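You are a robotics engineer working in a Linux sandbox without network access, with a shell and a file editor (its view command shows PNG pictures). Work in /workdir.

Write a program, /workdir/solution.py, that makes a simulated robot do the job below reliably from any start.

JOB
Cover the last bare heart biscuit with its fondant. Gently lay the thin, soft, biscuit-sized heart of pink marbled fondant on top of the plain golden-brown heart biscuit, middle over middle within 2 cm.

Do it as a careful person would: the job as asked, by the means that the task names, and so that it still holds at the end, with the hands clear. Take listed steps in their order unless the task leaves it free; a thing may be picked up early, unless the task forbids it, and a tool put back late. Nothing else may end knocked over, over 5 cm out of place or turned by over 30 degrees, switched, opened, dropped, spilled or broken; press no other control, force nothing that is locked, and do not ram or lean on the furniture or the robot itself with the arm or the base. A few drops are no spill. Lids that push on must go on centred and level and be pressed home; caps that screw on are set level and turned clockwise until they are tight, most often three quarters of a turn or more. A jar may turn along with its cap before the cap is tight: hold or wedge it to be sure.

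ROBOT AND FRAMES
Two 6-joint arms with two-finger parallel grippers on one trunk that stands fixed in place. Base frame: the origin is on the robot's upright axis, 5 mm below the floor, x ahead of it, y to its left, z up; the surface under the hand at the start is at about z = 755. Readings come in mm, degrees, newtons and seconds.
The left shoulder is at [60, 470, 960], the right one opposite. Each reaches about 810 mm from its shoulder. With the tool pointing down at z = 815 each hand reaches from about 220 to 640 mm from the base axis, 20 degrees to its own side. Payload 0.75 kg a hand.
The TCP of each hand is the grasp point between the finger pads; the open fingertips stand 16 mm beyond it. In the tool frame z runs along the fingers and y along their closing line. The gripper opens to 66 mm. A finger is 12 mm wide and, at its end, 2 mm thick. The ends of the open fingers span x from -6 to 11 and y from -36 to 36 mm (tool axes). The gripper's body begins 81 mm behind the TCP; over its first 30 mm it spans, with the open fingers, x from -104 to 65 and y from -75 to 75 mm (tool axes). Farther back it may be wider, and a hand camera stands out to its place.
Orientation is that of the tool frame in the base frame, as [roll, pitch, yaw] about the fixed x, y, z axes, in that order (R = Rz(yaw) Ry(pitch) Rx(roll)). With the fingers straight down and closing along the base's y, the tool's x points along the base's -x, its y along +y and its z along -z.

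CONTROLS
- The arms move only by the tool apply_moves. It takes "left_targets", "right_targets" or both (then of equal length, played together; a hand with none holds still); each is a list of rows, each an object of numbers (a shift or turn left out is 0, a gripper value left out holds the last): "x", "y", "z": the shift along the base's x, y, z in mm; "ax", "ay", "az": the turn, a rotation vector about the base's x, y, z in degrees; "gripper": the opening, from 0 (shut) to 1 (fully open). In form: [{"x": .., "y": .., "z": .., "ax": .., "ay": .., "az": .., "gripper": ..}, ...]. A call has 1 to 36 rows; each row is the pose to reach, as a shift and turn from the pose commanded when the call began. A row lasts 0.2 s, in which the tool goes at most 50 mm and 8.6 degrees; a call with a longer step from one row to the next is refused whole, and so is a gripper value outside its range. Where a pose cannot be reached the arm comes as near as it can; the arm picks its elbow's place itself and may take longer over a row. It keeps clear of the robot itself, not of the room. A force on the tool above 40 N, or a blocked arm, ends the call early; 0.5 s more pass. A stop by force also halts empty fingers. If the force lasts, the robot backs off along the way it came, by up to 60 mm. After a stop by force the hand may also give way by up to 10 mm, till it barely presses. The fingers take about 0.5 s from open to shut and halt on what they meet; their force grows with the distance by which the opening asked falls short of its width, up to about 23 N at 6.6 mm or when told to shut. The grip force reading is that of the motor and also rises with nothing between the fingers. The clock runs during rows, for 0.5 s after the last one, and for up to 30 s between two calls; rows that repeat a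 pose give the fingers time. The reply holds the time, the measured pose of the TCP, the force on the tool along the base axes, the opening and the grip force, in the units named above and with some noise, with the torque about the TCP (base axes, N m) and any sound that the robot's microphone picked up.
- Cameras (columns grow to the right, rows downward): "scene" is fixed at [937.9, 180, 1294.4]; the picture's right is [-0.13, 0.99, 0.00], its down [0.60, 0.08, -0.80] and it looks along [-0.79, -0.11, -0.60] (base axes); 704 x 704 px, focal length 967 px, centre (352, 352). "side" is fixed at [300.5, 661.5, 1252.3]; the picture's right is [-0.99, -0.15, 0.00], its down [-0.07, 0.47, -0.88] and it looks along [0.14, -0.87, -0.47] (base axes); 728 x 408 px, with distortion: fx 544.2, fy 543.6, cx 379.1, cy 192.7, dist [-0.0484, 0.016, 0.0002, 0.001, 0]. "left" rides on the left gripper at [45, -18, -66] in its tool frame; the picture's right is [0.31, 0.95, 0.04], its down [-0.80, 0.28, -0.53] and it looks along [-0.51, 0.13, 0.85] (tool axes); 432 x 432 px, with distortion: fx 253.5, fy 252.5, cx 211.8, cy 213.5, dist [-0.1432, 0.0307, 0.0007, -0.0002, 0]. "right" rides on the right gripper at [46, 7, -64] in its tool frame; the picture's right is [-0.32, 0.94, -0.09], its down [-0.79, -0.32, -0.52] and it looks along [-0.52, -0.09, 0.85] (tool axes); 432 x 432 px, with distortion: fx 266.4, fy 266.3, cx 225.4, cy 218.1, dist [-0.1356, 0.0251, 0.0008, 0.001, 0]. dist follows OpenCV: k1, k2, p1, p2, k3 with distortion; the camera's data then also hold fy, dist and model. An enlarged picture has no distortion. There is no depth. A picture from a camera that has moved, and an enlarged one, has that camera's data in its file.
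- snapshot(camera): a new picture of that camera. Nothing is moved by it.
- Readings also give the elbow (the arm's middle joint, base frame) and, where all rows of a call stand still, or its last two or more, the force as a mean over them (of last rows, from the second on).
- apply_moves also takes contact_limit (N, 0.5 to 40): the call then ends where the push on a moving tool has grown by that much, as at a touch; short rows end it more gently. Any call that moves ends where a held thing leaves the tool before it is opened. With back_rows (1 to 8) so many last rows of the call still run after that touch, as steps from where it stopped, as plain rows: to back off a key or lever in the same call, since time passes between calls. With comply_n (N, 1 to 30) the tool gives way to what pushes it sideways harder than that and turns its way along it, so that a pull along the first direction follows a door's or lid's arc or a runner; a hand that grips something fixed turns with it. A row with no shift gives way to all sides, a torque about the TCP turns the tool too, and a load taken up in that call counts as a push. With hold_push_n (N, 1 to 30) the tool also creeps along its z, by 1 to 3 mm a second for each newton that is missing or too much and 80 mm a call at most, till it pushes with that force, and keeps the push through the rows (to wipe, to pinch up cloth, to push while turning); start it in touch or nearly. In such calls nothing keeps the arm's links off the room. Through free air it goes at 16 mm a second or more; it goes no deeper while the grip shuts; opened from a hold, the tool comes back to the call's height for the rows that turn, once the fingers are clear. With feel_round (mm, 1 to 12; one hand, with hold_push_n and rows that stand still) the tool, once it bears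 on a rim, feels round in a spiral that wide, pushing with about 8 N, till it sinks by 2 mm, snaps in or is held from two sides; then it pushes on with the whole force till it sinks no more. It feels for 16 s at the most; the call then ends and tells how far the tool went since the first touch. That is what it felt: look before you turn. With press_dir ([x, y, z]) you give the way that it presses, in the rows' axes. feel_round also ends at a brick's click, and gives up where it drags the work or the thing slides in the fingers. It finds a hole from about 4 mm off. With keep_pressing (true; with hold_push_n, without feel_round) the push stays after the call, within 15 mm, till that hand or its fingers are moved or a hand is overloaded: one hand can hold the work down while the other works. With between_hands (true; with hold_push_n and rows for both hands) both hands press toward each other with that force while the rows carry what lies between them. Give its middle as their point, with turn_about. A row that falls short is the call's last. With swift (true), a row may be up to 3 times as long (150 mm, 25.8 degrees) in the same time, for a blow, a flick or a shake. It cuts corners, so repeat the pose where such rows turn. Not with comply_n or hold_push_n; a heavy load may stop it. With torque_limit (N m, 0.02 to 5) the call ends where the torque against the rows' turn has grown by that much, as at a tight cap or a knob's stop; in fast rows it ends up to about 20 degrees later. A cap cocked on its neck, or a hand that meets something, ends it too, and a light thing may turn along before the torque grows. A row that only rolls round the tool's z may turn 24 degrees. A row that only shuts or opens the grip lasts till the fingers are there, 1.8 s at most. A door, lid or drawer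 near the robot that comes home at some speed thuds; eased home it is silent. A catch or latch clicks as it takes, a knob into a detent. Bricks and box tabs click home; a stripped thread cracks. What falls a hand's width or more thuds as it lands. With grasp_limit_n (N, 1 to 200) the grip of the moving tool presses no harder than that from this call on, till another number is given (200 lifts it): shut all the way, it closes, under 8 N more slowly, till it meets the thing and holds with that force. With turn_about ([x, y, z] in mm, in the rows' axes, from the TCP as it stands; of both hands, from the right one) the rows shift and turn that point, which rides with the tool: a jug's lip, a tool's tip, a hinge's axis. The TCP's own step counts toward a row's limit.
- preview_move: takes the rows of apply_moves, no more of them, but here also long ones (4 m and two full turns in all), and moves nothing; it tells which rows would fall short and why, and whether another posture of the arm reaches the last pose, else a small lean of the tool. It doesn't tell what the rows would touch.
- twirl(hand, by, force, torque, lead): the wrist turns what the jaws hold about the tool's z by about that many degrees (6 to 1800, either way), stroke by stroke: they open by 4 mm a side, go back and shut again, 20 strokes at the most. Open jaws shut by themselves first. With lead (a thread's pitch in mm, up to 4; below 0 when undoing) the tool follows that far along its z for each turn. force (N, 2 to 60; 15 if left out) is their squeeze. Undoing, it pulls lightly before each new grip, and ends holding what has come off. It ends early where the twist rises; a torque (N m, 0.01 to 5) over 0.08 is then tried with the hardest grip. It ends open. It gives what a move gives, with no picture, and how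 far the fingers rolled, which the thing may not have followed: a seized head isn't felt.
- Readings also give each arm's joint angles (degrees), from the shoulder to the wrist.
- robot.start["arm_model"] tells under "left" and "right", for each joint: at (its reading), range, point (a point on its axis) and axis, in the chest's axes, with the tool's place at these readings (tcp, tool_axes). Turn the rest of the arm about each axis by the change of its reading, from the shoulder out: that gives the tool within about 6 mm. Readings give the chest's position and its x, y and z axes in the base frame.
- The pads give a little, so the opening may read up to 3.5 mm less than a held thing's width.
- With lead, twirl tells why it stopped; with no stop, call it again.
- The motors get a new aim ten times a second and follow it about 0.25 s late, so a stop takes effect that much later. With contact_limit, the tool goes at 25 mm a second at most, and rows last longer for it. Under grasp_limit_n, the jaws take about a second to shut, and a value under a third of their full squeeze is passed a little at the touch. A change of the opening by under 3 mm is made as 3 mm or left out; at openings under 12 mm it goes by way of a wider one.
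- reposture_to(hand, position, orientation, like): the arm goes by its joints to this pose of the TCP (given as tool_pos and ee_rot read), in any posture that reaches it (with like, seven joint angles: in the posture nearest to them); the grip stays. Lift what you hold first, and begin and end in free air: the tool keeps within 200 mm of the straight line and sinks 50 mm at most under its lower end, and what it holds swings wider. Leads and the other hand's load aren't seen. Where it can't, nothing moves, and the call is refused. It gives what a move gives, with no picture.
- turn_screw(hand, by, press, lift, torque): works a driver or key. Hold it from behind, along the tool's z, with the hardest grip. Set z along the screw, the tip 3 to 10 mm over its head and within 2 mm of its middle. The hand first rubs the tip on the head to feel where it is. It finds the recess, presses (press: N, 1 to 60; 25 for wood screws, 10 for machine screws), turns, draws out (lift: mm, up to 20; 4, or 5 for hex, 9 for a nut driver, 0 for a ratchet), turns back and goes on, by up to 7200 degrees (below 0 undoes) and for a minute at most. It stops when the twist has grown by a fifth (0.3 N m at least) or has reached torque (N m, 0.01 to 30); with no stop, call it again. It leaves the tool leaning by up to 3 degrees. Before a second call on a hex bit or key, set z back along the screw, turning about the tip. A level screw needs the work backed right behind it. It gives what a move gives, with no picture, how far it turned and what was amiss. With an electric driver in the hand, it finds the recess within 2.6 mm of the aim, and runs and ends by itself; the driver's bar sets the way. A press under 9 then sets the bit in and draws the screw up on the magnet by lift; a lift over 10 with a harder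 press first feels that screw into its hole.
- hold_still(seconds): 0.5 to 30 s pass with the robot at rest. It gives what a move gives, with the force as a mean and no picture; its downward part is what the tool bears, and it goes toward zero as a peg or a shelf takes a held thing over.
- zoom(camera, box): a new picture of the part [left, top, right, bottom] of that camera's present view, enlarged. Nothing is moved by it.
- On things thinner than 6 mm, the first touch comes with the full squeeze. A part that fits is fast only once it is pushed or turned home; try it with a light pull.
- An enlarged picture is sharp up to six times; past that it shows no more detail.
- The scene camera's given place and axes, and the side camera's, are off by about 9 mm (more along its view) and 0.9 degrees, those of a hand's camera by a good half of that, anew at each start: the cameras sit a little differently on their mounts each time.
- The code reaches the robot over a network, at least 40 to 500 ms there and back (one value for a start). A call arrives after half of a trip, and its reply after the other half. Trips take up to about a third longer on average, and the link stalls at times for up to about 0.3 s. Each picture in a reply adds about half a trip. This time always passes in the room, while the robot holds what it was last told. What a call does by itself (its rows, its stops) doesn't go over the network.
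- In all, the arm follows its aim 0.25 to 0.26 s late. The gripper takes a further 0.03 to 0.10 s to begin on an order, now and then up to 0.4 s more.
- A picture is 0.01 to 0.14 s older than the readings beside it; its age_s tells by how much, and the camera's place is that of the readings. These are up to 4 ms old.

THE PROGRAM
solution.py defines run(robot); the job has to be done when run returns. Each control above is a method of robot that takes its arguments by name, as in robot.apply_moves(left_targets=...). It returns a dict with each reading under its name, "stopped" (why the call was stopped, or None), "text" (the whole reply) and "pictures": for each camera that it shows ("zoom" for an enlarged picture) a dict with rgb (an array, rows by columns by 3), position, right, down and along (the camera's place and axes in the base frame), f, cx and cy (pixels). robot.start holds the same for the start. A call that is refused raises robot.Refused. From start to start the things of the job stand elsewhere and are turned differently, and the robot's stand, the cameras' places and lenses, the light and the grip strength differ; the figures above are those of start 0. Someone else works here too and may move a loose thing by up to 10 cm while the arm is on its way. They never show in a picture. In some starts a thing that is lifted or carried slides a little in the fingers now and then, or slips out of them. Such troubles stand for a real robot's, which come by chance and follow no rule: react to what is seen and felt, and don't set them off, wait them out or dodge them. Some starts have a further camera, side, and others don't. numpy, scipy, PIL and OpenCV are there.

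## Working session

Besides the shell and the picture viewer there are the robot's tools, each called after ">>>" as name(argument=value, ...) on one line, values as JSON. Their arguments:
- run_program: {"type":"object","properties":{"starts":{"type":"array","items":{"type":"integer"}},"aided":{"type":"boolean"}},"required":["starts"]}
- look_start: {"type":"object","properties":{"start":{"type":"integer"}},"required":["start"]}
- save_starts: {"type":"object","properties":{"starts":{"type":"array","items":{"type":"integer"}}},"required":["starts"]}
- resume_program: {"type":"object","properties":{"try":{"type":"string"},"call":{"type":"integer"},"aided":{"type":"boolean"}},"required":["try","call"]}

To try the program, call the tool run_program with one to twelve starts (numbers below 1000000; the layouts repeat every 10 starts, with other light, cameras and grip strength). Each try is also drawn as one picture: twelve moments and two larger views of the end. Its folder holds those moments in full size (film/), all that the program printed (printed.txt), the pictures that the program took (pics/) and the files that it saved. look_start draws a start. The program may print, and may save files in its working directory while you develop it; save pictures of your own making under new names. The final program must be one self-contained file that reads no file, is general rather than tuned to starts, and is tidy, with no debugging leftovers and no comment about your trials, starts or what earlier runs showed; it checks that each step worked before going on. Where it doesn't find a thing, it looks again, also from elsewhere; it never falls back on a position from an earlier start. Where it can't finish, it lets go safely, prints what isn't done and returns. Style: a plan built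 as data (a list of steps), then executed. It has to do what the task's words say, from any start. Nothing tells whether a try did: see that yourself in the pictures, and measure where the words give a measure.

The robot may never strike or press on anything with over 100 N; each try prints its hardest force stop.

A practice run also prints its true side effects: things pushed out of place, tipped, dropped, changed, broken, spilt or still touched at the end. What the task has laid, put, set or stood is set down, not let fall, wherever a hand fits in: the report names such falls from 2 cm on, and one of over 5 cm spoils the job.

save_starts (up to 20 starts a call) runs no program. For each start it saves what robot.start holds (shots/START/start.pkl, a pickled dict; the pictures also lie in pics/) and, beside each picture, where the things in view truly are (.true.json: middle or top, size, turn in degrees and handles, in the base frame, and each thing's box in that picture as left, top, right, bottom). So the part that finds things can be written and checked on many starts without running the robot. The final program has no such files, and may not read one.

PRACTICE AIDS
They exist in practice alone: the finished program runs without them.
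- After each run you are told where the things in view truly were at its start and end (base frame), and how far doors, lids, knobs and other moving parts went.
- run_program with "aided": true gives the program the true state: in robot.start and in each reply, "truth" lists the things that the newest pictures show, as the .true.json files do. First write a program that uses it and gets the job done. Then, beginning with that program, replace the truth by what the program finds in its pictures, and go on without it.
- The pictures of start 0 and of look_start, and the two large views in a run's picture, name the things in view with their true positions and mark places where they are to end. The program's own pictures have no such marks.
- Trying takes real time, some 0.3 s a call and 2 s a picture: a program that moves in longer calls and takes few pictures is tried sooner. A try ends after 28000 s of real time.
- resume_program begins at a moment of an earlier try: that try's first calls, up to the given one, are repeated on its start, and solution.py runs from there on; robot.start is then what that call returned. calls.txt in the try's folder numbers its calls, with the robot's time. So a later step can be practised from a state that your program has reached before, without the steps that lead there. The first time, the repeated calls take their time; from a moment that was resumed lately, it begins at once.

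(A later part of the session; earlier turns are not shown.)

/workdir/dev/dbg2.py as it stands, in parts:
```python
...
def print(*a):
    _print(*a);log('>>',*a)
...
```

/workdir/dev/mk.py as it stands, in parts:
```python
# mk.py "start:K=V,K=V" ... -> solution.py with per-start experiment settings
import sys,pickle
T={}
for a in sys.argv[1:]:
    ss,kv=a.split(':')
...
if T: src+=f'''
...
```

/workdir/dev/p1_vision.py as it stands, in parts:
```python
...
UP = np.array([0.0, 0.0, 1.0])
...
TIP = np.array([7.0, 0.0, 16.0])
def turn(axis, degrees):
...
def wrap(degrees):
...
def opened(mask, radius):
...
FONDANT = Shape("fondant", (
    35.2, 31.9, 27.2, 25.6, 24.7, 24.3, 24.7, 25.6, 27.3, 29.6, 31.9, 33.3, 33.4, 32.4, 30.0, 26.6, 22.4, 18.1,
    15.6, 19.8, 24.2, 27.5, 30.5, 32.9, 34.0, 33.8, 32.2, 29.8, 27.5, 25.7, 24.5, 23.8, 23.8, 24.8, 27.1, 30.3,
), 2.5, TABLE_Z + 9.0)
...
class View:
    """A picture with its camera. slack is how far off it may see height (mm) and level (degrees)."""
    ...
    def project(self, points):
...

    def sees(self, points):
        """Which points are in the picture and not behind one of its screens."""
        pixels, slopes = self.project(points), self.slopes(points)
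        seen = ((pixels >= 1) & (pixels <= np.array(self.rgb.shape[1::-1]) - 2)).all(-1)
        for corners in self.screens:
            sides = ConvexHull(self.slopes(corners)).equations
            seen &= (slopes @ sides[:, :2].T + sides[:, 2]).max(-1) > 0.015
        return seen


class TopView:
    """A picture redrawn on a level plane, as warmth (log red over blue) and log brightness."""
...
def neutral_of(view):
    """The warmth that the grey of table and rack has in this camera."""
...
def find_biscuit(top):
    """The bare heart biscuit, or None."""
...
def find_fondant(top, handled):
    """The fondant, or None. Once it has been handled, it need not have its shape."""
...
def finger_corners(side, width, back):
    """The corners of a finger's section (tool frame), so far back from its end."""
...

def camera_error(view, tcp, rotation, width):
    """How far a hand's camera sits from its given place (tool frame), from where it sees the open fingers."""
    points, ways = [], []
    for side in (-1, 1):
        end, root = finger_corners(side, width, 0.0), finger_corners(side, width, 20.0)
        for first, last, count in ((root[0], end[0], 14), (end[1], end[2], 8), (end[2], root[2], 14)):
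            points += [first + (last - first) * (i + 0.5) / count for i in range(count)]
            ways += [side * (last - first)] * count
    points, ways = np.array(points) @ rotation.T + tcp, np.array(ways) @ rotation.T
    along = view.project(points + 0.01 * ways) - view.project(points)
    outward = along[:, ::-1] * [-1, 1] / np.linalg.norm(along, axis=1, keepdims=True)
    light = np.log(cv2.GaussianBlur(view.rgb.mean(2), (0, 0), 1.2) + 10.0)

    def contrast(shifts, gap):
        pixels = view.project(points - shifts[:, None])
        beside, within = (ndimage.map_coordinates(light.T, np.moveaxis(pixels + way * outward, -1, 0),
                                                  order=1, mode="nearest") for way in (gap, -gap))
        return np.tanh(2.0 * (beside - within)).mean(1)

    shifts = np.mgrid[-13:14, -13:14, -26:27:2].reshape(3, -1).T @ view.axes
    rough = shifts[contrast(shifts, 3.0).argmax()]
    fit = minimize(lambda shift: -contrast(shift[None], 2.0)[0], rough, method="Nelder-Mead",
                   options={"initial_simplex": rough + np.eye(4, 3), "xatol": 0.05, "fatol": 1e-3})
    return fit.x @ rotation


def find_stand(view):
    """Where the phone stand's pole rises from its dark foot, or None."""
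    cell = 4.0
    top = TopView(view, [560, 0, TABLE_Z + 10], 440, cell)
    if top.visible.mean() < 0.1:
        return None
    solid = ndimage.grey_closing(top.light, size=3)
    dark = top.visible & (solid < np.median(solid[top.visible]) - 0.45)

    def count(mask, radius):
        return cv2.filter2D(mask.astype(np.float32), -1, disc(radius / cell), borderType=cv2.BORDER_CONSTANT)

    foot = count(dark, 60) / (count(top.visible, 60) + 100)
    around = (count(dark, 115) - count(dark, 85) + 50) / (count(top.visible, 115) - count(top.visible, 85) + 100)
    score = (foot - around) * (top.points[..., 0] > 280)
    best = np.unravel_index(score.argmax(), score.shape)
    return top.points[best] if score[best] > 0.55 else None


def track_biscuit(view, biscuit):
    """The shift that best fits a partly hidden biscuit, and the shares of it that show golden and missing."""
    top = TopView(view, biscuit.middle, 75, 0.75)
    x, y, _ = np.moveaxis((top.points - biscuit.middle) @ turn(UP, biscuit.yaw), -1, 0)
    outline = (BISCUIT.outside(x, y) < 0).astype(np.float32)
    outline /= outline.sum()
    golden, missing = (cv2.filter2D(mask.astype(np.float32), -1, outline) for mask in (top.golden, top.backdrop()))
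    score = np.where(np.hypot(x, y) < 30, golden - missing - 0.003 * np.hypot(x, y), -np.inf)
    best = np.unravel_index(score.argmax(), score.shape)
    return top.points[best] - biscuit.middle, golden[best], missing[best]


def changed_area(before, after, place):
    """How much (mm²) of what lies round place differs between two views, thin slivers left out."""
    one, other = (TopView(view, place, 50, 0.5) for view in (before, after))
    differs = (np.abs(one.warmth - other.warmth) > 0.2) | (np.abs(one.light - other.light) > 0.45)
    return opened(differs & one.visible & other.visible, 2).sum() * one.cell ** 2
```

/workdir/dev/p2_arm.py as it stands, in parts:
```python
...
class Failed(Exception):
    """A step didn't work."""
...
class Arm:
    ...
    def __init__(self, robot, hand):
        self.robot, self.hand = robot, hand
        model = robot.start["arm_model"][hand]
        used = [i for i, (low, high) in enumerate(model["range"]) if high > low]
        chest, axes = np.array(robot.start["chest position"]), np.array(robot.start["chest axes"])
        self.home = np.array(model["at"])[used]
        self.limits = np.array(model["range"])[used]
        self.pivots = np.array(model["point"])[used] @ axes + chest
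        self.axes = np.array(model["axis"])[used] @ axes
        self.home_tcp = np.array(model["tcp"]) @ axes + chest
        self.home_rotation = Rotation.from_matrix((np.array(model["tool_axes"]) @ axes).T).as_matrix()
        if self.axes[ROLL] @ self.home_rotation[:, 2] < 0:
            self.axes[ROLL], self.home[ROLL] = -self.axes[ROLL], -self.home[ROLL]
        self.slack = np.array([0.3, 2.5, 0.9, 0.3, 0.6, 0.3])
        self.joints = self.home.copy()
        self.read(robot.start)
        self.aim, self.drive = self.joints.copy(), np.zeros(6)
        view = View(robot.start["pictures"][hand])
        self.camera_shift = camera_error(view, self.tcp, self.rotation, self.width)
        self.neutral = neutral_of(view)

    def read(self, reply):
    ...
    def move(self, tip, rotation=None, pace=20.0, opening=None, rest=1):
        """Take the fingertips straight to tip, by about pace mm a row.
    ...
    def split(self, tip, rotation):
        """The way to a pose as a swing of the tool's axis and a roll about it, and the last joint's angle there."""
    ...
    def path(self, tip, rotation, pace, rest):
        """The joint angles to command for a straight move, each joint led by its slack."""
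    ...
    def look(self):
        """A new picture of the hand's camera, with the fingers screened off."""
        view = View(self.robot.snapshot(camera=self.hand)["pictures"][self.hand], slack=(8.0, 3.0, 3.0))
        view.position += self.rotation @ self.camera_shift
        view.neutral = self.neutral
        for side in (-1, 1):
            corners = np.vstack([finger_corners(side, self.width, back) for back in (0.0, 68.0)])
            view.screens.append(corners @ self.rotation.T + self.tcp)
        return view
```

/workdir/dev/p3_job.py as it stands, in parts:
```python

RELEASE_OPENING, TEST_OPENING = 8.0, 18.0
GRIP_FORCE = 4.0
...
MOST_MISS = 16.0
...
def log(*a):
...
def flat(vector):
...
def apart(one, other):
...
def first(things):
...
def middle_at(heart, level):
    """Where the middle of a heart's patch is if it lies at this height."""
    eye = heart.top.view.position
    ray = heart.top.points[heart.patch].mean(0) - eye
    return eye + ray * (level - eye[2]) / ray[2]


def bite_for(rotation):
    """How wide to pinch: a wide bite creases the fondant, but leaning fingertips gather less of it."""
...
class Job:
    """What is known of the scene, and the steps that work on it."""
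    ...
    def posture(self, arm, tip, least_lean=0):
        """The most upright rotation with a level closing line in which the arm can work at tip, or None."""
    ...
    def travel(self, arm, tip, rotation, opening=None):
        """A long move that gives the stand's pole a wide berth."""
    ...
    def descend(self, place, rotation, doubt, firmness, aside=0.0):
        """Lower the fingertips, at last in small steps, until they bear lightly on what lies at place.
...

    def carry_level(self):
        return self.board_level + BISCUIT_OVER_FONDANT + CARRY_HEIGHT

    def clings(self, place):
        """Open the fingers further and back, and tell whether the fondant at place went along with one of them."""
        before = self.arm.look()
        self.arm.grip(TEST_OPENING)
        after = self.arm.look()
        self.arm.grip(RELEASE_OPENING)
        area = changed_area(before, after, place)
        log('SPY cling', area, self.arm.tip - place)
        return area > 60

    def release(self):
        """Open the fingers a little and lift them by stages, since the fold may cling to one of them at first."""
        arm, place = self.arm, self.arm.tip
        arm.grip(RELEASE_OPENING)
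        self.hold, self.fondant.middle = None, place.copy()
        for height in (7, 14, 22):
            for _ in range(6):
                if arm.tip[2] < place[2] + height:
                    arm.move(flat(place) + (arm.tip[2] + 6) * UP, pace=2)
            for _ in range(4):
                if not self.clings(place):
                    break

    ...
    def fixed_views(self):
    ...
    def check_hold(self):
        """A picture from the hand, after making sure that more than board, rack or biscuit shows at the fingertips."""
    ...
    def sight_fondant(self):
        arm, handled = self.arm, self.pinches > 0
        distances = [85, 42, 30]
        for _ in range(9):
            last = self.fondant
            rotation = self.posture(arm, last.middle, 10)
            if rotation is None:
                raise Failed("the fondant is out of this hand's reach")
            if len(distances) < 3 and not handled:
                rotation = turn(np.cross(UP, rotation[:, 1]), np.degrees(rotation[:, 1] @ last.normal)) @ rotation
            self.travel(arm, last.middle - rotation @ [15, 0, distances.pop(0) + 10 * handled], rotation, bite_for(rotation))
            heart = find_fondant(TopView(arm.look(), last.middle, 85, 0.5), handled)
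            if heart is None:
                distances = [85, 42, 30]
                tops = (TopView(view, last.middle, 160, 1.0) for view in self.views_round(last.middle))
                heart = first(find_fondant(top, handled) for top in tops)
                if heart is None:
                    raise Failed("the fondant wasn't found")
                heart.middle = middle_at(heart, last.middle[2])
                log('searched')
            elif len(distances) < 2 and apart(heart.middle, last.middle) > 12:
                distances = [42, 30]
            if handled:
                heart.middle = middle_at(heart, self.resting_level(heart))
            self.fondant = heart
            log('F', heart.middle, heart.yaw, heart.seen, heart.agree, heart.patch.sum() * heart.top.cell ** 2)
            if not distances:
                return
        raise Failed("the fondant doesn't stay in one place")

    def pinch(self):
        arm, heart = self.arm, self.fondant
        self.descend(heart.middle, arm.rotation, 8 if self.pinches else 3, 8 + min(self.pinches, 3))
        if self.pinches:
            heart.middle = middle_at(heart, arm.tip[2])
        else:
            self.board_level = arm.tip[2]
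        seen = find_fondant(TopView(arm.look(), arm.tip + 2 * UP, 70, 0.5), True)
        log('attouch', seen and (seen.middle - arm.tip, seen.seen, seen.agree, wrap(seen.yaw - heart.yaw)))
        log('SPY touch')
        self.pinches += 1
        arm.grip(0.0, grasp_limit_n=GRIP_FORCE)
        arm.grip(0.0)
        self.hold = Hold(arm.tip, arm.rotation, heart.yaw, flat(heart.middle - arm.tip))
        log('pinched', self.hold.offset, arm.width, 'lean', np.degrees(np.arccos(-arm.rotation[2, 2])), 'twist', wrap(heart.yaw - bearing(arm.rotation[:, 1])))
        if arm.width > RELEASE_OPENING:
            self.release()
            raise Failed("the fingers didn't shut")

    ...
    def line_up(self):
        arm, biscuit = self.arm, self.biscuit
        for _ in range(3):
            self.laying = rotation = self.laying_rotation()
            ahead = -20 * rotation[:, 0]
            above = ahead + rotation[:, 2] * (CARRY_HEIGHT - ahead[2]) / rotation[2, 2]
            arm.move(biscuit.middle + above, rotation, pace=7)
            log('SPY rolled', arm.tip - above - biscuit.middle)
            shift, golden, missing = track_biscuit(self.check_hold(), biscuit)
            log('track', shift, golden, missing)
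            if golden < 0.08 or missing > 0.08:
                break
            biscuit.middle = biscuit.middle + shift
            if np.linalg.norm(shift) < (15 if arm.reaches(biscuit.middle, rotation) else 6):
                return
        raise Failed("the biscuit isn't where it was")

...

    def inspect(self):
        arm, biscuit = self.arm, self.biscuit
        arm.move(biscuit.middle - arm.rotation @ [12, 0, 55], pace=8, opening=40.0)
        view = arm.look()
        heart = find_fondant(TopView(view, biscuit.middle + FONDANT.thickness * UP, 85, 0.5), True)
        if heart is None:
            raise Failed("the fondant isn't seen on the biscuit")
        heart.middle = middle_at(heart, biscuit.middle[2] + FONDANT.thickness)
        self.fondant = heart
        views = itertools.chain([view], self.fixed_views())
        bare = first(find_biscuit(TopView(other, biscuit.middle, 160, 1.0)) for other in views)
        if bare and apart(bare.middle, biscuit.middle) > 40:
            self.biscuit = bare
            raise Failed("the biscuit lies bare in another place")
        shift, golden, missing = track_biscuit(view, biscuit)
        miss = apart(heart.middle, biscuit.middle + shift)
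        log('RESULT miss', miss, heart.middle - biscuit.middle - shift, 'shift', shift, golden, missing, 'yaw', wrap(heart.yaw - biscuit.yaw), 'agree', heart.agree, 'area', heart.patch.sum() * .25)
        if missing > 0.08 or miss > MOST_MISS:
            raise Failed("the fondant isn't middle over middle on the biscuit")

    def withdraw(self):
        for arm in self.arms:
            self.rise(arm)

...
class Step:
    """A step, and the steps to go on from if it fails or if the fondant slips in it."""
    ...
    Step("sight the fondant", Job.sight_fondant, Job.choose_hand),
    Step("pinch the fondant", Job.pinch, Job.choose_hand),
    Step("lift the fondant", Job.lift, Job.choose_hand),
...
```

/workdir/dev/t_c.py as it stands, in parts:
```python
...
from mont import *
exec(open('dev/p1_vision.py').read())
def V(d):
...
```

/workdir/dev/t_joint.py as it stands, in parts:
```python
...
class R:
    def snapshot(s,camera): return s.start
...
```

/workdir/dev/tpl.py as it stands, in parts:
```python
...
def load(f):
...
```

View /workdir/dev/m.png

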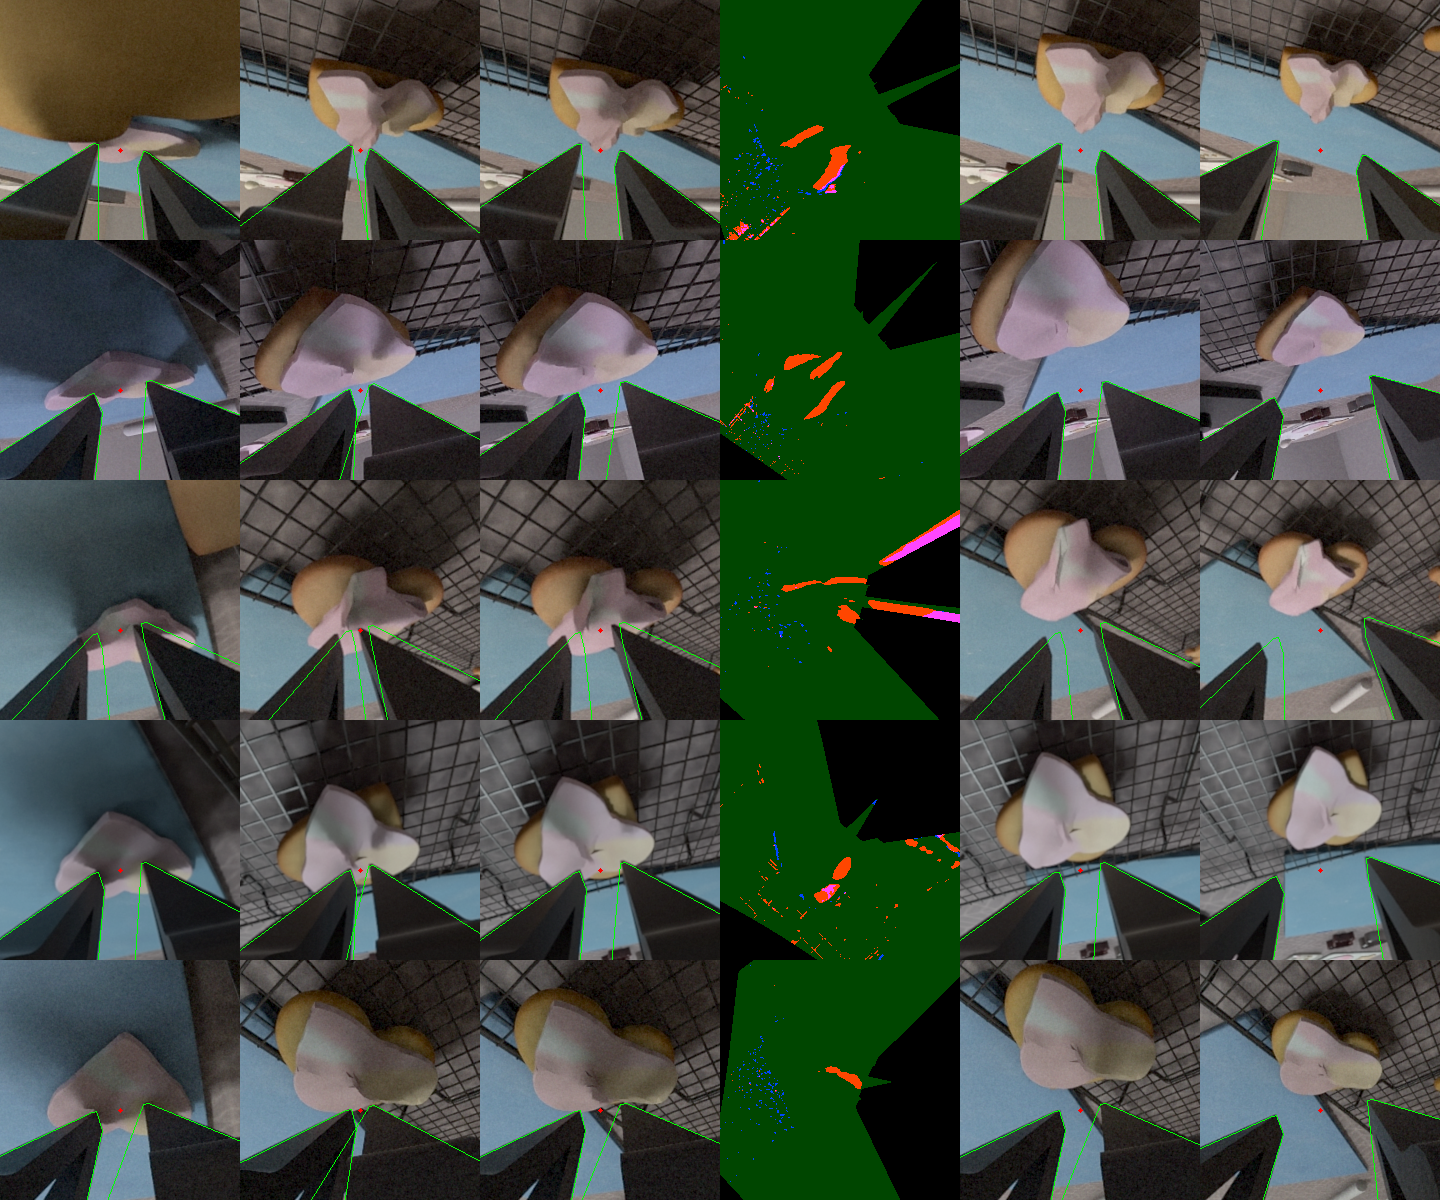

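```bash
cd /workdir && cat > dev/ed.py <<'E'
class F:
    def __init__(s,n): s.n='/workdir/dev/'+n+'.py';s.t=open(s.n).read()
    def rep(s,a,b):
        assert s.t.count(a)==1,(a,s.t.count(a));s.t=s.t.replace(a,b);s.save()
    def between(s,a,b,new):
        i=s.t.index(a);j=s.t.index(b,i) if b else len(s.t);s.t=s.t[:i]+new+s.t[j:];s.save()
    def save(s): open(s.n,'w').write(s.t)
v,a,j=F('p1_vision'),F('p2_arm'),F('p3_job')
E
python3 - <<'E'
import sys;sys.path.insert(0,'dev')
from ed import *
v.between("def camera_error(","def find_stand",'''def finger_contrast(view, tcp, rotation, width):
    """A function that rates shifts of a hand's camera (tool frame) by how well the fingers' edges then fit."""
    points, ways = [], []
    for side in (-1, 1):
        end, root = finger_corners(side, width, 0.0), finger_corners(side, width, 20.0)
        for start, stop, count in ((root[0], end[0], 14), (end[1], end[2], 8), (end[2], root[2], 14)):
            points += [start + (stop - start) * (i + 0.5) / count for i in range(count)]
            ways += [side * (stop - start)] * count
    points, ways = np.array(points) @ rotation.T + tcp, np.array(ways) @ rotation.T
    along = view.project(points + 0.01 * ways) - view.project(points)
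    outward = along[:, ::-1] * [-1, 1] / np.linalg.norm(along, axis=1, keepdims=True)
    light = np.log(cv2.GaussianBlur(view.rgb.mean(2), (0, 0), 1.2) + 10.0)

    def contrast(shifts, gap):
        pixels = view.project(points - (shifts @ rotation.T)[:, None])
        beside, within = (ndimage.map_coordinates(light.T, np.moveaxis(pixels + way * outward, -1, 0),
                                                  order=1, mode="nearest") for way in (gap, -gap))
        return np.tanh(2.0 * (beside - within)).mean(1)

    return contrast


class Mount:
    """How far a hand's camera sits from its given place (tool frame), from where it sees the open fingers."""

    def __init__(self):
        self.contrasts, self.scores, self.shift = [], 0.0, np.zeros(3)

    def refine(self, view, tcp, rotation, width):
        shifts = np.mgrid[-13:14, -13:14, -26:27:2].reshape(3, -1).T @ view.axes @ rotation
        self.contrasts.append(finger_contrast(view, tcp, rotation, width))
        self.scores = self.scores + self.contrasts[-1](shifts, 3.0)
        rough = shifts[self.scores.argmax()]
        options = {"initial_simplex": rough + np.eye(4, 3), "xatol": 0.05, "fatol": 1e-3}
        self.shift = minimize(lambda shift: -sum(contrast(shift[None], 2.0)[0] for contrast in self.contrasts),
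                              rough, method="Nelder-Mead", options=options).x


''')
v.between("def changed_area",None,'''def changed_area(before, after, place):
    """How much (square mm) of what lies round place has changed colour between two views."""
    one, other = (TopView(view, place, 50, 0.5) for view in (before, after))
    differs = (np.abs(one.warmth - other.warmth) > 0.2) & one.visible & other.visible
    return opened(differs, 2).sum() * one.cell ** 2
''')
v.rep('''def track_biscuit(view, biscuit):''','''def track_biscuit(view, middle, yaw):''')
v.rep('''TopView(view, biscuit.middle, 75, 0.75)''','''TopView(view, middle, 75, 0.75)''')
v.rep('''(top.points - biscuit.middle) @ turn(UP, biscuit.yaw)''','''(top.points - middle) @ turn(UP, yaw)''')
v.rep('''top.points[best] - biscuit.middle''','''top.points[best] - middle''')
a.rep('''        self.camera_shift = camera_error(view, self.tcp, self.rotation, self.width)
        self.neutral = neutral_of(view)
''','''        self.neutral, self.mount = neutral_of(view), Mount()
        self.mount.refine(view, self.tcp, self.rotation, self.width)
''')
a.rep('''        view = View(self.robot.snapshot(camera=self.hand)["pictures"][self.hand], slack=(8.0, 3.0, 3.0))
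        view.position += self.rotation @ self.camera_shift
''','''        picture = self.robot.snapshot(camera=self.hand)["pictures"][self.hand]
        if len(self.mount.contrasts) < 4:
            self.mount.refine(View(picture), self.tcp, self.rotation, self.width)
            log('mount', self.mount.shift, [c(self.mount.shift[None], 2.0)[0] for c in self.mount.contrasts])
        view = View(picture, slack=(8.0, 3.0, 3.0))
        view.position += self.rotation @ self.mount.shift
''')
j.rep('''            self.travel(arm, last.middle - rotation @ [15, 0, distances.pop(0) + 10 * handled], rotation, bite_for(rotation))
''','''            tip = last.middle - rotation @ [15, 0, distances.pop(0) + 10 * handled]
            self.travel(arm, tip, rotation, LOOKING_OPENING if distances else bite_for(rotation))
''')
j.rep("RELEASE_OPENING, TEST_OPENING = 8.0, 18.0","RELEASE_OPENING, TEST_OPENING, LOOKING_OPENING = 8.0, 18.0, 44.0")
j.between("    def pinch(self):","        self.pinches += 1",'''    def touch_fondant(self):
        """Set the open fingertips on the fondant, and anew if a picture shows them off its middle."""
        arm, heart, handled = self.arm, self.fondant, self.pinches > 0
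        place, rotation = heart.middle, arm.rotation
        for tries_left in (2, 1, 0):
            self.descend(place, rotation, 8 if handled else 3, 8 + min(self.pinches, 3))
            level = arm.tip[2] + FONDANT.thickness / 2
            if handled:
                heart.middle = middle_at(heart, level)
                return
            self.board_level = arm.tip[2]
            seen = find_fondant(TopView(arm.look(), flat(arm.tip) + level * UP, 70, 0.5), True)
            log('attouch', heart.middle - arm.tip, seen and (seen.middle - arm.tip, seen.seen, seen.agree))
            if seen and seen.seen > 0.4 and seen.agree > 0.7 and abs(wrap(seen.yaw - heart.yaw)) < 20:
                heart.middle = seen.top.view.at_level(seen.middle, level)
            offset = flat(heart.middle - arm.tip)
            if np.linalg.norm(offset) < 5.5 or not tries_left:
                return
            place = flat(place) + offset + level * UP
            self.ease_up(arm.tip, 10)

    def pinch(self):
        arm, heart = self.arm, self.fondant
        log('SPY touch')
''')
j.rep('''    Step("pinch the fondant"''','''    Step("set the fingertips on its middle", Job.touch_fondant, Job.choose_hand),
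    Step("pinch the fondant"''')
j.rep('''    eye = heart.top.view.position
    ray = heart.top.points[heart.patch].mean(0) - eye
    return eye + ray * (level - eye[2]) / ray[2]
''','''    return heart.top.view.at_level(heart.top.points[heart.patch].mean(0), level)
''')
v.rep('''    def sees(self, points):''','''    def at_level(self, point, level):
        """Where the line of sight through point comes to this height."""
        ray = point - self.position
        return self.position + ray * (level - self.position[2]) / ray[2]

    def sees(self, points):''')
j.rep('''    def carry_level(self):''','''    def ease_up(self, place, height):
        """Raise the fingertips slowly until they are this high over place."""
        for _ in range(6):
            if self.arm.tip[2] < place[2] + height:
                self.arm.move(flat(place) + (self.arm.tip[2] + 6) * UP, pace=2)

    def carry_level(self):''')
j.rep('''            for _ in range(6):
                if arm.tip[2] < place[2] + height:
                    arm.move(flat(place) + (arm.tip[2] + 6) * UP, pace=2)
''','''            self.ease_up(place, height)
''')
j.rep("log('SPY cling',","log('cling',")
j.rep("return area > 60","return area > 40")
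j.rep("track_biscuit(self.check_hold(), biscuit)","track_biscuit(self.check_hold(), biscuit.middle, biscuit.yaw)")
j.between("    def inspect(self):","    def withdraw",'''    def inspect(self):
        """Look from as nearly overhead as may be, and fit the biscuit to what shows of it round the fondant."""
        arm, biscuit = self.arm, self.biscuit
        rotation = self.posture(arm, biscuit.middle)
        rotation = arm.rotation if rotation is None else rotation
        arm.move(biscuit.middle - rotation @ [8, 0, 60], rotation, pace=8, opening=LOOKING_OPENING)
        view = arm.look()
        heart = find_fondant(TopView(view, biscuit.middle + FONDANT.thickness * UP, 90, 0.5), True)
        if heart is None:
            raise Failed("the fondant isn't seen on the biscuit")
        heart.middle = middle_at(heart, biscuit.middle[2] + 2 * FONDANT.thickness)
        self.fondant = heart
        views = itertools.chain([view], self.fixed_views())
        bare = first(find_biscuit(TopView(other, biscuit.middle, 160, 1.0)) for other in views)
        if bare and apart(bare.middle, heart.middle) > 50:
            self.biscuit = bare
            raise Failed("the biscuit lies bare")
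        shift, golden, missing = track_biscuit(view, flat(heart.middle) + biscuit.middle[2] * UP, biscuit.yaw)
        log('RESULT miss', np.linalg.norm(shift), -shift, heart.middle - biscuit.middle, golden, missing, 'agree', heart.agree, 'area', heart.patch.sum() * .25)
        if missing > 0.1 or np.linalg.norm(shift) > MOST_MISS or apart(heart.middle, biscuit.middle) > 45:
            raise Failed("the fondant isn't middle over middle on the biscuit")

''')
E
cat > dev/t_m.py <<'E'
import sys,pickle,glob,os
exec(open('dev/p1_vision.py').read())
np.set_printoptions(precision=1,suppress=True)
done=set()
for r in sorted(glob.glob('runs/0[12]*/data.pkl'))[::-1]:
    n=r.split('start')[1].split('/')[0]
    if n in done: continue
    D=pickle.load(open(r,'rb'))
    if not isinstance(D,list) or not isinstance(D[0],dict) or 'view' not in D[0]: continue
    done.add(n);S=pickle.load(open(f'shots/{n}/start.pkl','rb'));h=[h for h in('left','right') if abs(S['pictures'][h]['f']-D[0]['view']['focal'][0])<1e-6][0]
    R=Rotation.from_euler('xyz',S[h+'_ee_rot'],degrees=True).as_matrix();tcp=np.array(S[h+'_tool_pos']);v=View(S['pictures'][h]);mt=(v.position-tcp)@R
    m=Mount();m.refine(v,tcp,R,S[h+'_width']);o=[m.shift]
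    for d in D[:3]:
        v=View.__new__(View);v.__dict__=d['view'];tcp=d['tip']-d['R']@TIP;v.position=tcp+d['R']@mt
        m.refine(v,tcp,d['R'],np.linalg.norm(v.screens[0][1]-v.screens[1][1]));o.append(m.shift)
    print(n,h,*o,np.array([100*c(m.shift[None],2.)[0] for c in m.contrasts]).astype(int))
E
python3 dev/t_m.py
```

```text
7 right [-1.9  1.6 -6.6] [-2.1  1.5 -6. ] [-2.1  1.5 -5.6] [-2.1  1.5 -5.5] [91 95 95 95]
19 right [-1.9  1.8 -3. ] [-2.3  1.8 -2.9] [-2.5  1.7 -2.2] [-2.7  1.6 -1.9] [80 88 88 88]
17 right [ 10.2  -7.4 -10.2] [ 0.5 -2.7  6.2] [ 0.3 -2.8  6.3] [ 0.2 -2.8  6.5] [65 83 88 88]
16 right [-1.6 -1.1 -6.1] [-1.6 -1.2 -6. ] [-1.7 -1.2 -5.5] [-1.8 -1.3 -5.2] [88 87 87 87]
11 left [ 7.7  2.2 -4.9] [ 7.4  2.3 -4.4] [ 7.2  2.3 -4.1] [ 7.   2.3 -3.9] [82 87 81 81]
15 right [-3.9 -0.2  4. ] [-3.9 -0.3  3.5] [-4.  -0.4  3.6] [-4.2 -0.6  4.2] [86 86 90 90]
14 left [ 1.2 -0.2  0.8] [1.  0.  1.2] [ 0.8 -0.   1.4] [ 0.8 -0.   1.3] [87 90 85 86]
13 left [-1.5 -0.6  0.6] [-1.6 -0.5  0.4] [-1.7 -0.4  0.7] [-1.8 -0.4  1. ] [82 90 89 89]
12 right [  9.5  -1.1 -13.3] [0.1 2.1 4.1] [0.1 1.9 4.1] [0.1 1.8 4.2] [61 89 89 88]
10 left [-7.8  4.2  6.3] [-7.9  4.1  6.3] [-8.   4.1  6.5] [-8.   4.1  6.5] [84 85 84 84]
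6 right [-2.4 -2.7  2.9] [-2.4 -2.7  3.1] [-2.3 -2.7  3. ] [-2.4 -2.7  3. ] [94 94 -2  0]
4 right [ 1.7  2.3 -9.2] [ 1.7  2.3 -9.2] [ 1.7  2.4 -9.2] [ 1.7  2.4 -9.2] [89 90 -1  0]
1 right [ 6.6 -1.6 -6.6] [ 6.6 -1.6 -6.8] [ 6.8 -1.5 -6.8] [ 6.8 -1.5 -6.5] [73 74 21 16]
9 right [-0.2 -3.   3.3] [-0.1 -3.   3.2] [-0.3 -3.3  3.7] [-0.4 -3.5  4. ] [75 75 87 89]
5 right [-2.5 -4.3 -0.9] [-2.5 -4.3 -0.9] [-2.7 -4.2 -0.5] [-2.9 -4.3 -0.2] [92 92 85 85]
18 right [-3.9 -3.6  8.6] [-3.9 -3.6  8.6] [-3.9 -3.6  8.7] [-3.9 -3.6  8.7] [95 95 -4 -4]
```

```bash
cd /workdir && python3 dev/mk.py && python3 -m py_compile solution.py
```

```text
0
```

>>> run_program(starts=[11,12,17,4,6,1], aided=true)

```text
start 11: the program ran to its end; ended at 109 s after 83 calls; force stops 0; side effects: none; picture: runs/021_start11/film.png
truly, at the start (base frame, mm): fondant heart middle [574.0, 1.0, 749.0]; plain heart biscuit middle [503.0, 31.0, 761.0], turned -91.0 degrees; phone stand middle [452.0, -207.0, 971.0], turned 45.0 degrees; phone stand arm middle [479.0, -294.0, 1215.0], turned to 0.0 degrees (shut 0.0, open 170.0); water pot middle [314.0, 172.0, 756.0], turned 141.0 degrees; stitching wheel middle [301.0, -122.0, 745.0], turned -98.0 degrees; teddy bear biscuit middle [435.0, 165.0, 761.0], turned 96.0 degrees; toothed wheel middle [310.0, -51.0, 744.0], turned to -0.0 degrees (shut 0.0, open 360.0); cooling rack middle [459.0, 106.0, 749.0], turned 50.0 degrees; teddy bear biscuit middle [481.0, 124.0, 761.0], turned 96.0 degrees; teddy bear biscuit middle [473.0, 215.0, 761.0], turned 96.0 degrees; teddy bear biscuit middle [523.0, 172.0, 761.0], turned 96.0 degrees; water brush middle [390.0, 309.0, 745.0], turned 74.0 degrees; phone clamp middle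 [508.0, -400.0, 1207.0], slid to -0.0 (shut 0.0, open 27.0); teddy bear biscuit middle [604.0, 177.0, 761.0], turned 96.0 degrees; fondant smoother middle [541.0, -378.0, 764.0], turned 74.0 degrees
truly, at the end (base frame, mm): fondant heart middle [500.0, 30.0, 766.0]; plain heart biscuit middle [503.0, 32.0, 761.0], turned -91.0 degrees; teddy bear biscuit middle [481.0, 124.0, 761.0], turned 96.0 degrees; cooling rack middle [459.0, 106.0, 749.0], turned 50.0 degrees; teddy bear biscuit middle [523.0, 172.0, 761.0], turned 96.0 degrees; teddy bear biscuit middle [435.0, 165.0, 761.0], turned 96.0 degrees; teddy bear biscuit middle [604.0, 177.0, 761.0], turned 96.0 degrees; fondant board middle [648.0, -33.0, 743.0], turned 34.0 degrees; teddy bear biscuit middle [473.0, 215.0, 761.0], turned 96.0 degrees; phone stand middle [452.0, -207.0, 971.0], turned 45.0 degrees; toothed wheel middle [310.0, -51.0, 744.0], turned to -0.0 degrees (shut 0.0, open 360.0); water pot middle [314.0, 172.0, 756.0], turned 141.0 degrees; stitching wheel middle [301.0, -122.0, 745.0], turned -98.0 degrees; phone stand arm middle [479.0, -294.0, 1215.0], turned to 0.0 degrees (shut 0.0, open 170.0); water brush middle [390.0, 309.0, 745.0], turned 74.0 degrees; lustre dust pot middle [582.0, 346.0, 745.0], turned 117.0 degrees
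truly, parts that move: phone stand arm turns from 0 (shut) to 170 (open) degrees: 0 at the start, 0 to 0 on the way, 0 at the end; toothed wheel turns from 0 (shut) to 360 (open) degrees: -0 at the start, -0 to -0 on the way, -0 at the end; phone clamp slides from 0 (shut) to 27 (open) mm: -0 at the start, -0 to -0 on the way, -0 at the end
Done: the fondant lies on the biscuit.

start 12: the program ran to its end; ended at 151 s after 104 calls; force stops 0; side effects: none; picture: runs/021_start12/film.png
truly, at the start (base frame, mm): fondant heart middle [575.0, -98.0, 761.0]; plain heart biscuit middle [440.0, -65.0, 773.0], turned 49.0 degrees; phone stand middle [414.0, -280.0, 979.0], turned 3.0 degrees; phone stand arm middle [377.0, -361.0, 1219.0], turned to 0.0 degrees (shut 0.0, open 170.0); stitching wheel middle [279.0, -145.0, 757.0], turned -89.0 degrees; toothed wheel middle [279.0, -73.0, 756.0], turned to -0.0 degrees (shut 0.0, open 360.0); water pot middle [405.0, 144.0, 769.0], turned 75.0 degrees; teddy bear biscuit middle [466.0, 87.0, 773.0], turned 86.0 degrees; cooling rack middle [479.0, 25.0, 761.0], turned 40.0 degrees; teddy bear biscuit middle [505.0, 40.0, 773.0], turned 86.0 degrees; teddy bear biscuit middle [512.0, 130.0, 773.0], turned 86.0 degrees; water brush middle [446.0, 222.0, 757.0], turned 14.0 degrees; ball tool middle [560.0, -390.0, 757.0], turned 82.0 degrees; fondant smoother middle [477.0, -466.0, 776.0], turned 108.0 degrees; teddy bear biscuit middle [554.0, 79.0, 773.0], turned 86.0 degrees; fondant board middle [643.0, -143.0, 756.0], turned 24.0 degrees
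truly, at the end (base frame, mm): fondant heart middle [440.0, -70.0, 779.0]; plain heart biscuit middle [439.0, -65.0, 773.0], turned 49.0 degrees; cooling rack middle [479.0, 25.0, 761.0], turned 40.0 degrees; teddy bear biscuit middle [505.0, 40.0, 773.0], turned 86.0 degrees; teddy bear biscuit middle [466.0, 87.0, 773.0], turned 86.0 degrees; teddy bear biscuit middle [554.0, 79.0, 773.0], turned 86.0 degrees; toothed wheel middle [279.0, -73.0, 756.0], turned to -0.0 degrees (shut 0.0, open 360.0); phone stand middle [414.0, -280.0, 979.0], turned 3.0 degrees; stitching wheel middle [279.0, -145.0, 757.0], turned -89.0 degrees; teddy bear biscuit middle [512.0, 130.0, 773.0], turned 86.0 degrees; water pot middle [405.0, 144.0, 769.0], turned 75.0 degrees; fondant board middle [643.0, -143.0, 756.0], turned 24.0 degrees; teddy bear biscuit middle [635.0, 70.0, 773.0], turned 86.0 degrees; water brush middle [446.0, 222.0, 757.0], turned 14.0 degrees; ball tool middle [560.0, -390.0, 757.0], turned 82.0 degrees; lustre dust pot middle [626.0, 250.0, 758.0], turned 37.0 degrees
truly, parts that move: phone stand arm turns from 0 (shut) to 170 (open) degrees: 0 at the start, 0 to 0 on the way, 0 at the end; toothed wheel turns from 0 (shut) to 360 (open) degrees: -0 at the start, -0 to -0 on the way, -0 at the end
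Done: the fondant lies on the biscuit.

start 17: the program ran to its end; ended at 123 s after 100 calls; force stops 0; side effects: none; picture: runs/021_start17/film.png
truly, at the start (base frame, mm): fondant heart middle [585.0, -33.0, 753.0]; plain heart biscuit middle [491.0, -16.0, 766.0], turned 53.0 degrees; water pot middle [378.0, 176.0, 761.0], turned 88.0 degrees; phone stand arm middle [388.0, -320.0, 1188.0], turned to 0.0 degrees (shut 0.0, open 170.0); teddy bear biscuit middle [472.0, 150.0, 766.0], turned 88.0 degrees; teddy bear biscuit middle [517.0, 193.0, 766.0], turned 88.0 degrees; cooling rack middle [487.0, 87.0, 754.0], turned 41.0 degrees; teddy bear biscuit middle [512.0, 103.0, 766.0], turned 88.0 degrees; phone stand middle [427.0, -245.0, 960.0], turned -1.0 degrees; phone clamp middle [336.0, -408.0, 1181.0], slid to -0.0 (shut 0.0, open 25.0); teddy bear biscuit middle [560.0, 143.0, 766.0], turned 88.0 degrees; water brush middle [519.0, 339.0, 749.0], turned 33.0 degrees; toothed wheel middle [288.0, -6.0, 748.0], turned to -0.0 degrees (shut 0.0, open 360.0); stitching wheel middle [299.0, -76.0, 749.0], turned -81.0 degrees; teddy bear biscuit middle [641.0, 136.0, 766.0], turned 88.0 degrees; lustre dust pot middle [640.0, 346.0, 750.0], turned 90.0 degrees
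truly, at the end (base frame, mm): fondant heart middle [488.0, -3.0, 771.0]; plain heart biscuit middle [492.0, -15.0, 766.0], turned 53.0 degrees; cooling rack middle [487.0, 88.0, 754.0], turned 41.0 degrees; teddy bear biscuit middle [512.0, 103.0, 766.0], turned 88.0 degrees; teddy bear biscuit middle [472.0, 150.0, 766.0], turned 88.0 degrees; teddy bear biscuit middle [560.0, 143.0, 766.0], turned 88.0 degrees; fondant board middle [654.0, -77.0, 748.0], turned 25.0 degrees; phone stand middle [427.0, -245.0, 960.0], turned -1.0 degrees; teddy bear biscuit middle [517.0, 193.0, 766.0], turned 88.0 degrees; stitching wheel middle [299.0, -76.0, 749.0], turned -81.0 degrees; toothed wheel middle [288.0, -6.0, 748.0], turned to -0.0 degrees (shut 0.0, open 360.0); teddy bear biscuit middle [641.0, 136.0, 766.0], turned 88.0 degrees; water pot middle [378.0, 176.0, 761.0], turned 88.0 degrees; teddy bear cutter middle [675.0, -268.0, 753.0], turned 58.0 degrees; heart cutter middle [765.0, -214.0, 755.0], turned 93.0 degrees; water brush middle [519.0, 339.0, 749.0], turned 33.0 degrees
truly, parts that move: phone stand arm turns from 0 (shut) to 170 (open) degrees: 0 at the start, 0 to 0 on the way, 0 at the end; phone clamp slides from 0 (shut) to 25 (open) mm: -0 at the start, -0 to -0 on the way, -0 at the end; toothed wheel turns from 0 (shut) to 360 (open) degrees: -0 at the start, -0 to -0 on the way, -0 at the end
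Done: the fondant lies on the biscuit.

start 4: the program ran to its end; ended at 134 s after 93 calls; force stops 0; side effects: none; picture: runs/021_start4/film.png
truly, at the start (base frame, mm): fondant heart middle [581.0, 9.0, 756.0]; plain heart biscuit middle [500.0, 38.0, 769.0], turned 18.0 degrees; teddy bear biscuit middle [444.0, 175.0, 769.0], turned 96.0 degrees; water pot middle [323.0, 214.0, 764.0], turned 94.0 degrees; cooling rack middle [467.0, 115.0, 757.0], turned 49.0 degrees; teddy bear biscuit middle [490.0, 134.0, 769.0], turned 96.0 degrees; teddy bear biscuit middle [483.0, 224.0, 769.0], turned 96.0 degrees; phone stand arm middle [447.0, -267.0, 1179.0], turned to 0.0 degrees (shut 0.0, open 170.0); teddy bear biscuit middle [532.0, 181.0, 769.0], turned 96.0 degrees; phone stand middle [458.0, -186.0, 957.0], turned 20.0 degrees; water brush middle [466.0, 354.0, 752.0], turned 4.0 degrees; teddy bear biscuit middle [613.0, 185.0, 769.0], turned 96.0 degrees; stitching wheel middle [315.0, -112.0, 753.0], turned -66.0 degrees; toothed wheel middle [287.0, -47.0, 752.0], turned to -0.0 degrees (shut 0.0, open 360.0); lustre dust pot middle [546.0, 419.0, 753.0], turned 116.0 degrees; dusting brush middle [637.0, 364.0, 752.0], turned 120.0 degrees
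truly, at the end (base frame, mm): fondant heart middle [502.0, 47.0, 774.0]; plain heart biscuit middle [500.0, 38.0, 769.0], turned 18.0 degrees; cooling rack middle [467.0, 115.0, 757.0], turned 49.0 degrees; teddy bear biscuit middle [490.0, 134.0, 769.0], turned 96.0 degrees; teddy bear biscuit middle [532.0, 181.0, 769.0], turned 96.0 degrees; teddy bear biscuit middle [444.0, 175.0, 769.0], turned 96.0 degrees; fondant board middle [655.0, -25.0, 751.0], turned 33.0 degrees; teddy bear biscuit middle [613.0, 185.0, 769.0], turned 96.0 degrees; teddy bear biscuit middle [483.0, 224.0, 769.0], turned 96.0 degrees; phone stand middle [458.0, -186.0, 957.0], turned 20.0 degrees; phone stand arm middle [447.0, -267.0, 1179.0], turned to 0.0 degrees (shut 0.0, open 170.0); toothed wheel middle [287.0, -47.0, 752.0], turned to -0.0 degrees (shut 0.0, open 360.0); stitching wheel middle [315.0, -112.0, 753.0], turned -66.0 degrees; water pot middle [323.0, 214.0, 764.0], turned 94.0 degrees; water brush middle [466.0, 354.0, 752.0], turned 4.0 degrees; heart cutter middle [778.0, -144.0, 758.0], turned 102.0 degrees
truly, parts that move: phone stand arm turns from 0 (shut) to 170 (open) degrees: 0 at the start, 0 to 0 on the way, 0 at the end; toothed wheel turns from 0 (shut) to 360 (open) degrees: -0 at the start, -0 to -0 on the way, -0 at the end
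Done: the fondant lies on the biscuit.

start 6: the program ran to its end; ended at 95 s after 59 calls; force stops 0; side effects: none; picture: runs/021_start6/film.png
truly, at the start (base frame, mm): fondant heart middle [588.0, -14.0, 765.0]; plain heart biscuit middle [448.0, -19.0, 777.0], turned -146.0 degrees; phone stand middle [437.0, -210.0, 973.0], turned -9.0 degrees; water pot middle [399.0, 228.0, 773.0], turned 110.0 degrees; teddy bear biscuit middle [469.0, 165.0, 777.0], turned 90.0 degrees; phone stand arm middle [387.0, -279.0, 1203.0], turned to 0.0 degrees (shut 0.0, open 170.0); teddy bear biscuit middle [512.0, 210.0, 777.0], turned 90.0 degrees; stitching wheel middle [319.0, -81.0, 761.0], turned -79.0 degrees; cooling rack middle [486.0, 104.0, 765.0], turned 43.0 degrees; teddy bear biscuit middle [510.0, 120.0, 777.0], turned 90.0 degrees; phone clamp middle [323.0, -361.0, 1196.0], slid to -0.0 (shut 0.0, open 26.0); water brush middle [469.0, 317.0, 761.0], turned 11.0 degrees; teddy bear biscuit middle [557.0, 162.0, 777.0], turned 90.0 degrees; toothed wheel middle [305.0, -12.0, 760.0], turned to -0.0 degrees (shut 0.0, open 360.0); teddy bear biscuit middle [638.0, 157.0, 777.0], turned 90.0 degrees; fondant smoother middle [526.0, -372.0, 780.0], turned 85.0 degrees
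truly, at the end (base frame, mm): fondant heart middle [517.0, 36.0, 778.0]; plain heart biscuit middle [448.0, -19.0, 777.0], turned -146.0 degrees; teddy bear biscuit middle [510.0, 120.0, 777.0], turned 90.0 degrees; cooling rack middle [486.0, 104.0, 765.0], turned 43.0 degrees; teddy bear biscuit middle [557.0, 162.0, 777.0], turned 90.0 degrees; teddy bear biscuit middle [469.0, 165.0, 777.0], turned 90.0 degrees; teddy bear biscuit middle [638.0, 157.0, 777.0], turned 90.0 degrees; teddy bear biscuit middle [512.0, 210.0, 777.0], turned 90.0 degrees; fondant board middle [658.0, -56.0, 760.0], turned 27.0 degrees; phone clamp middle [323.0, -361.0, 1196.0], slid to -0.0 (shut 0.0, open 26.0); phone stand arm middle [387.0, -279.0, 1203.0], turned to 0.0 degrees (shut 0.0, open 170.0); phone stand middle [437.0, -210.0, 973.0], turned -9.0 degrees; water pot middle [399.0, 228.0, 773.0], turned 110.0 degrees; toothed wheel middle [305.0, -12.0, 760.0], turned to -0.0 degrees (shut 0.0, open 360.0); stitching wheel middle [319.0, -81.0, 761.0], turned -79.0 degrees; water brush middle [469.0, 317.0, 761.0], turned 11.0 degrees
truly, parts that move: phone stand arm turns from 0 (shut) to 170 (open) degrees: 0 at the start, 0 to 0 on the way, 0 at the end; phone clamp slides from 0 (shut) to 26 (open) mm: -0 at the start, -0 to -0 on the way, -0 at the end; toothed wheel turns from 0 (shut) to 360 (open) degrees: -0 at the start, -0 to -0 on the way, -0 at the end
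Couldn't sight the biscuit: the fondant isn't in the fingers
Not done: choose a hand; sight the fondant; set the fingertips on its middle; pinch the fondant; lift the fondant; sight the biscuit; line the fondant up with the biscuit; lay the fondant on the biscuit; check that it lies middle over middle; take the hand away

start 1: the program ran to its end; ended at 130 s after 91 calls; force stops 0; side effects: none; picture: runs/021_start1/film.png
truly, at the start (base frame, mm): fondant heart middle [574.0, 1.0, 749.0]; plain heart biscuit middle [503.0, 31.0, 761.0], turned -91.0 degrees; phone stand middle [452.0, -207.0, 971.0], turned 45.0 degrees; stitching wheel middle [301.0, -122.0, 745.0], turned -98.0 degrees; toothed wheel middle [310.0, -51.0, 744.0], turned to -0.0 degrees (shut 0.0, open 360.0); teddy bear biscuit middle [435.0, 165.0, 761.0], turned 96.0 degrees; water pot middle [314.0, 172.0, 756.0], turned 141.0 degrees; teddy bear biscuit middle [473.0, 215.0, 761.0], turned 96.0 degrees; teddy bear biscuit middle [481.0, 124.0, 761.0], turned 96.0 degrees; cooling rack middle [459.0, 106.0, 749.0], turned 50.0 degrees; teddy bear biscuit middle [523.0, 172.0, 761.0], turned 96.0 degrees; water brush middle [390.0, 309.0, 745.0], turned 74.0 degrees; fondant board middle [648.0, -33.0, 743.0], turned 34.0 degrees; teddy bear biscuit middle [604.0, 177.0, 761.0], turned 96.0 degrees; fondant smoother middle [541.0, -378.0, 764.0], turned 74.0 degrees; lustre dust pot middle [582.0, 346.0, 745.0], turned 117.0 degrees
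truly, at the end (base frame, mm): fondant heart middle [503.0, 30.0, 766.0]; plain heart biscuit middle [503.0, 31.0, 761.0], turned -90.0 degrees; teddy bear biscuit middle [481.0, 124.0, 761.0], turned 96.0 degrees; cooling rack middle [459.0, 106.0, 749.0], turned 50.0 degrees; teddy bear biscuit middle [523.0, 172.0, 761.0], turned 96.0 degrees; teddy bear biscuit middle [435.0, 165.0, 761.0], turned 96.0 degrees; teddy bear biscuit middle [604.0, 177.0, 761.0], turned 96.0 degrees; fondant board middle [648.0, -33.0, 743.0], turned 34.0 degrees; teddy bear biscuit middle [473.0, 215.0, 761.0], turned 96.0 degrees; phone stand middle [452.0, -207.0, 971.0], turned 45.0 degrees; toothed wheel middle [310.0, -51.0, 744.0], turned to -0.0 degrees (shut 0.0, open 360.0); water pot middle [314.0, 172.0, 756.0], turned 141.0 degrees; stitching wheel middle [301.0, -122.0, 745.0], turned -98.0 degrees; water brush middle [390.0, 309.0, 745.0], turned 74.0 degrees; lustre dust pot middle [582.0, 346.0, 745.0], turned 117.0 degrees; heart cutter middle [784.0, -161.0, 750.0], turned 108.0 degrees
truly, parts that move: toothed wheel turns from 0 (shut) to 360 (open) degrees: -0 at the start, -0 to -0 on the way, -0 at the end
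Done: the fondant lies on the biscuit.
```

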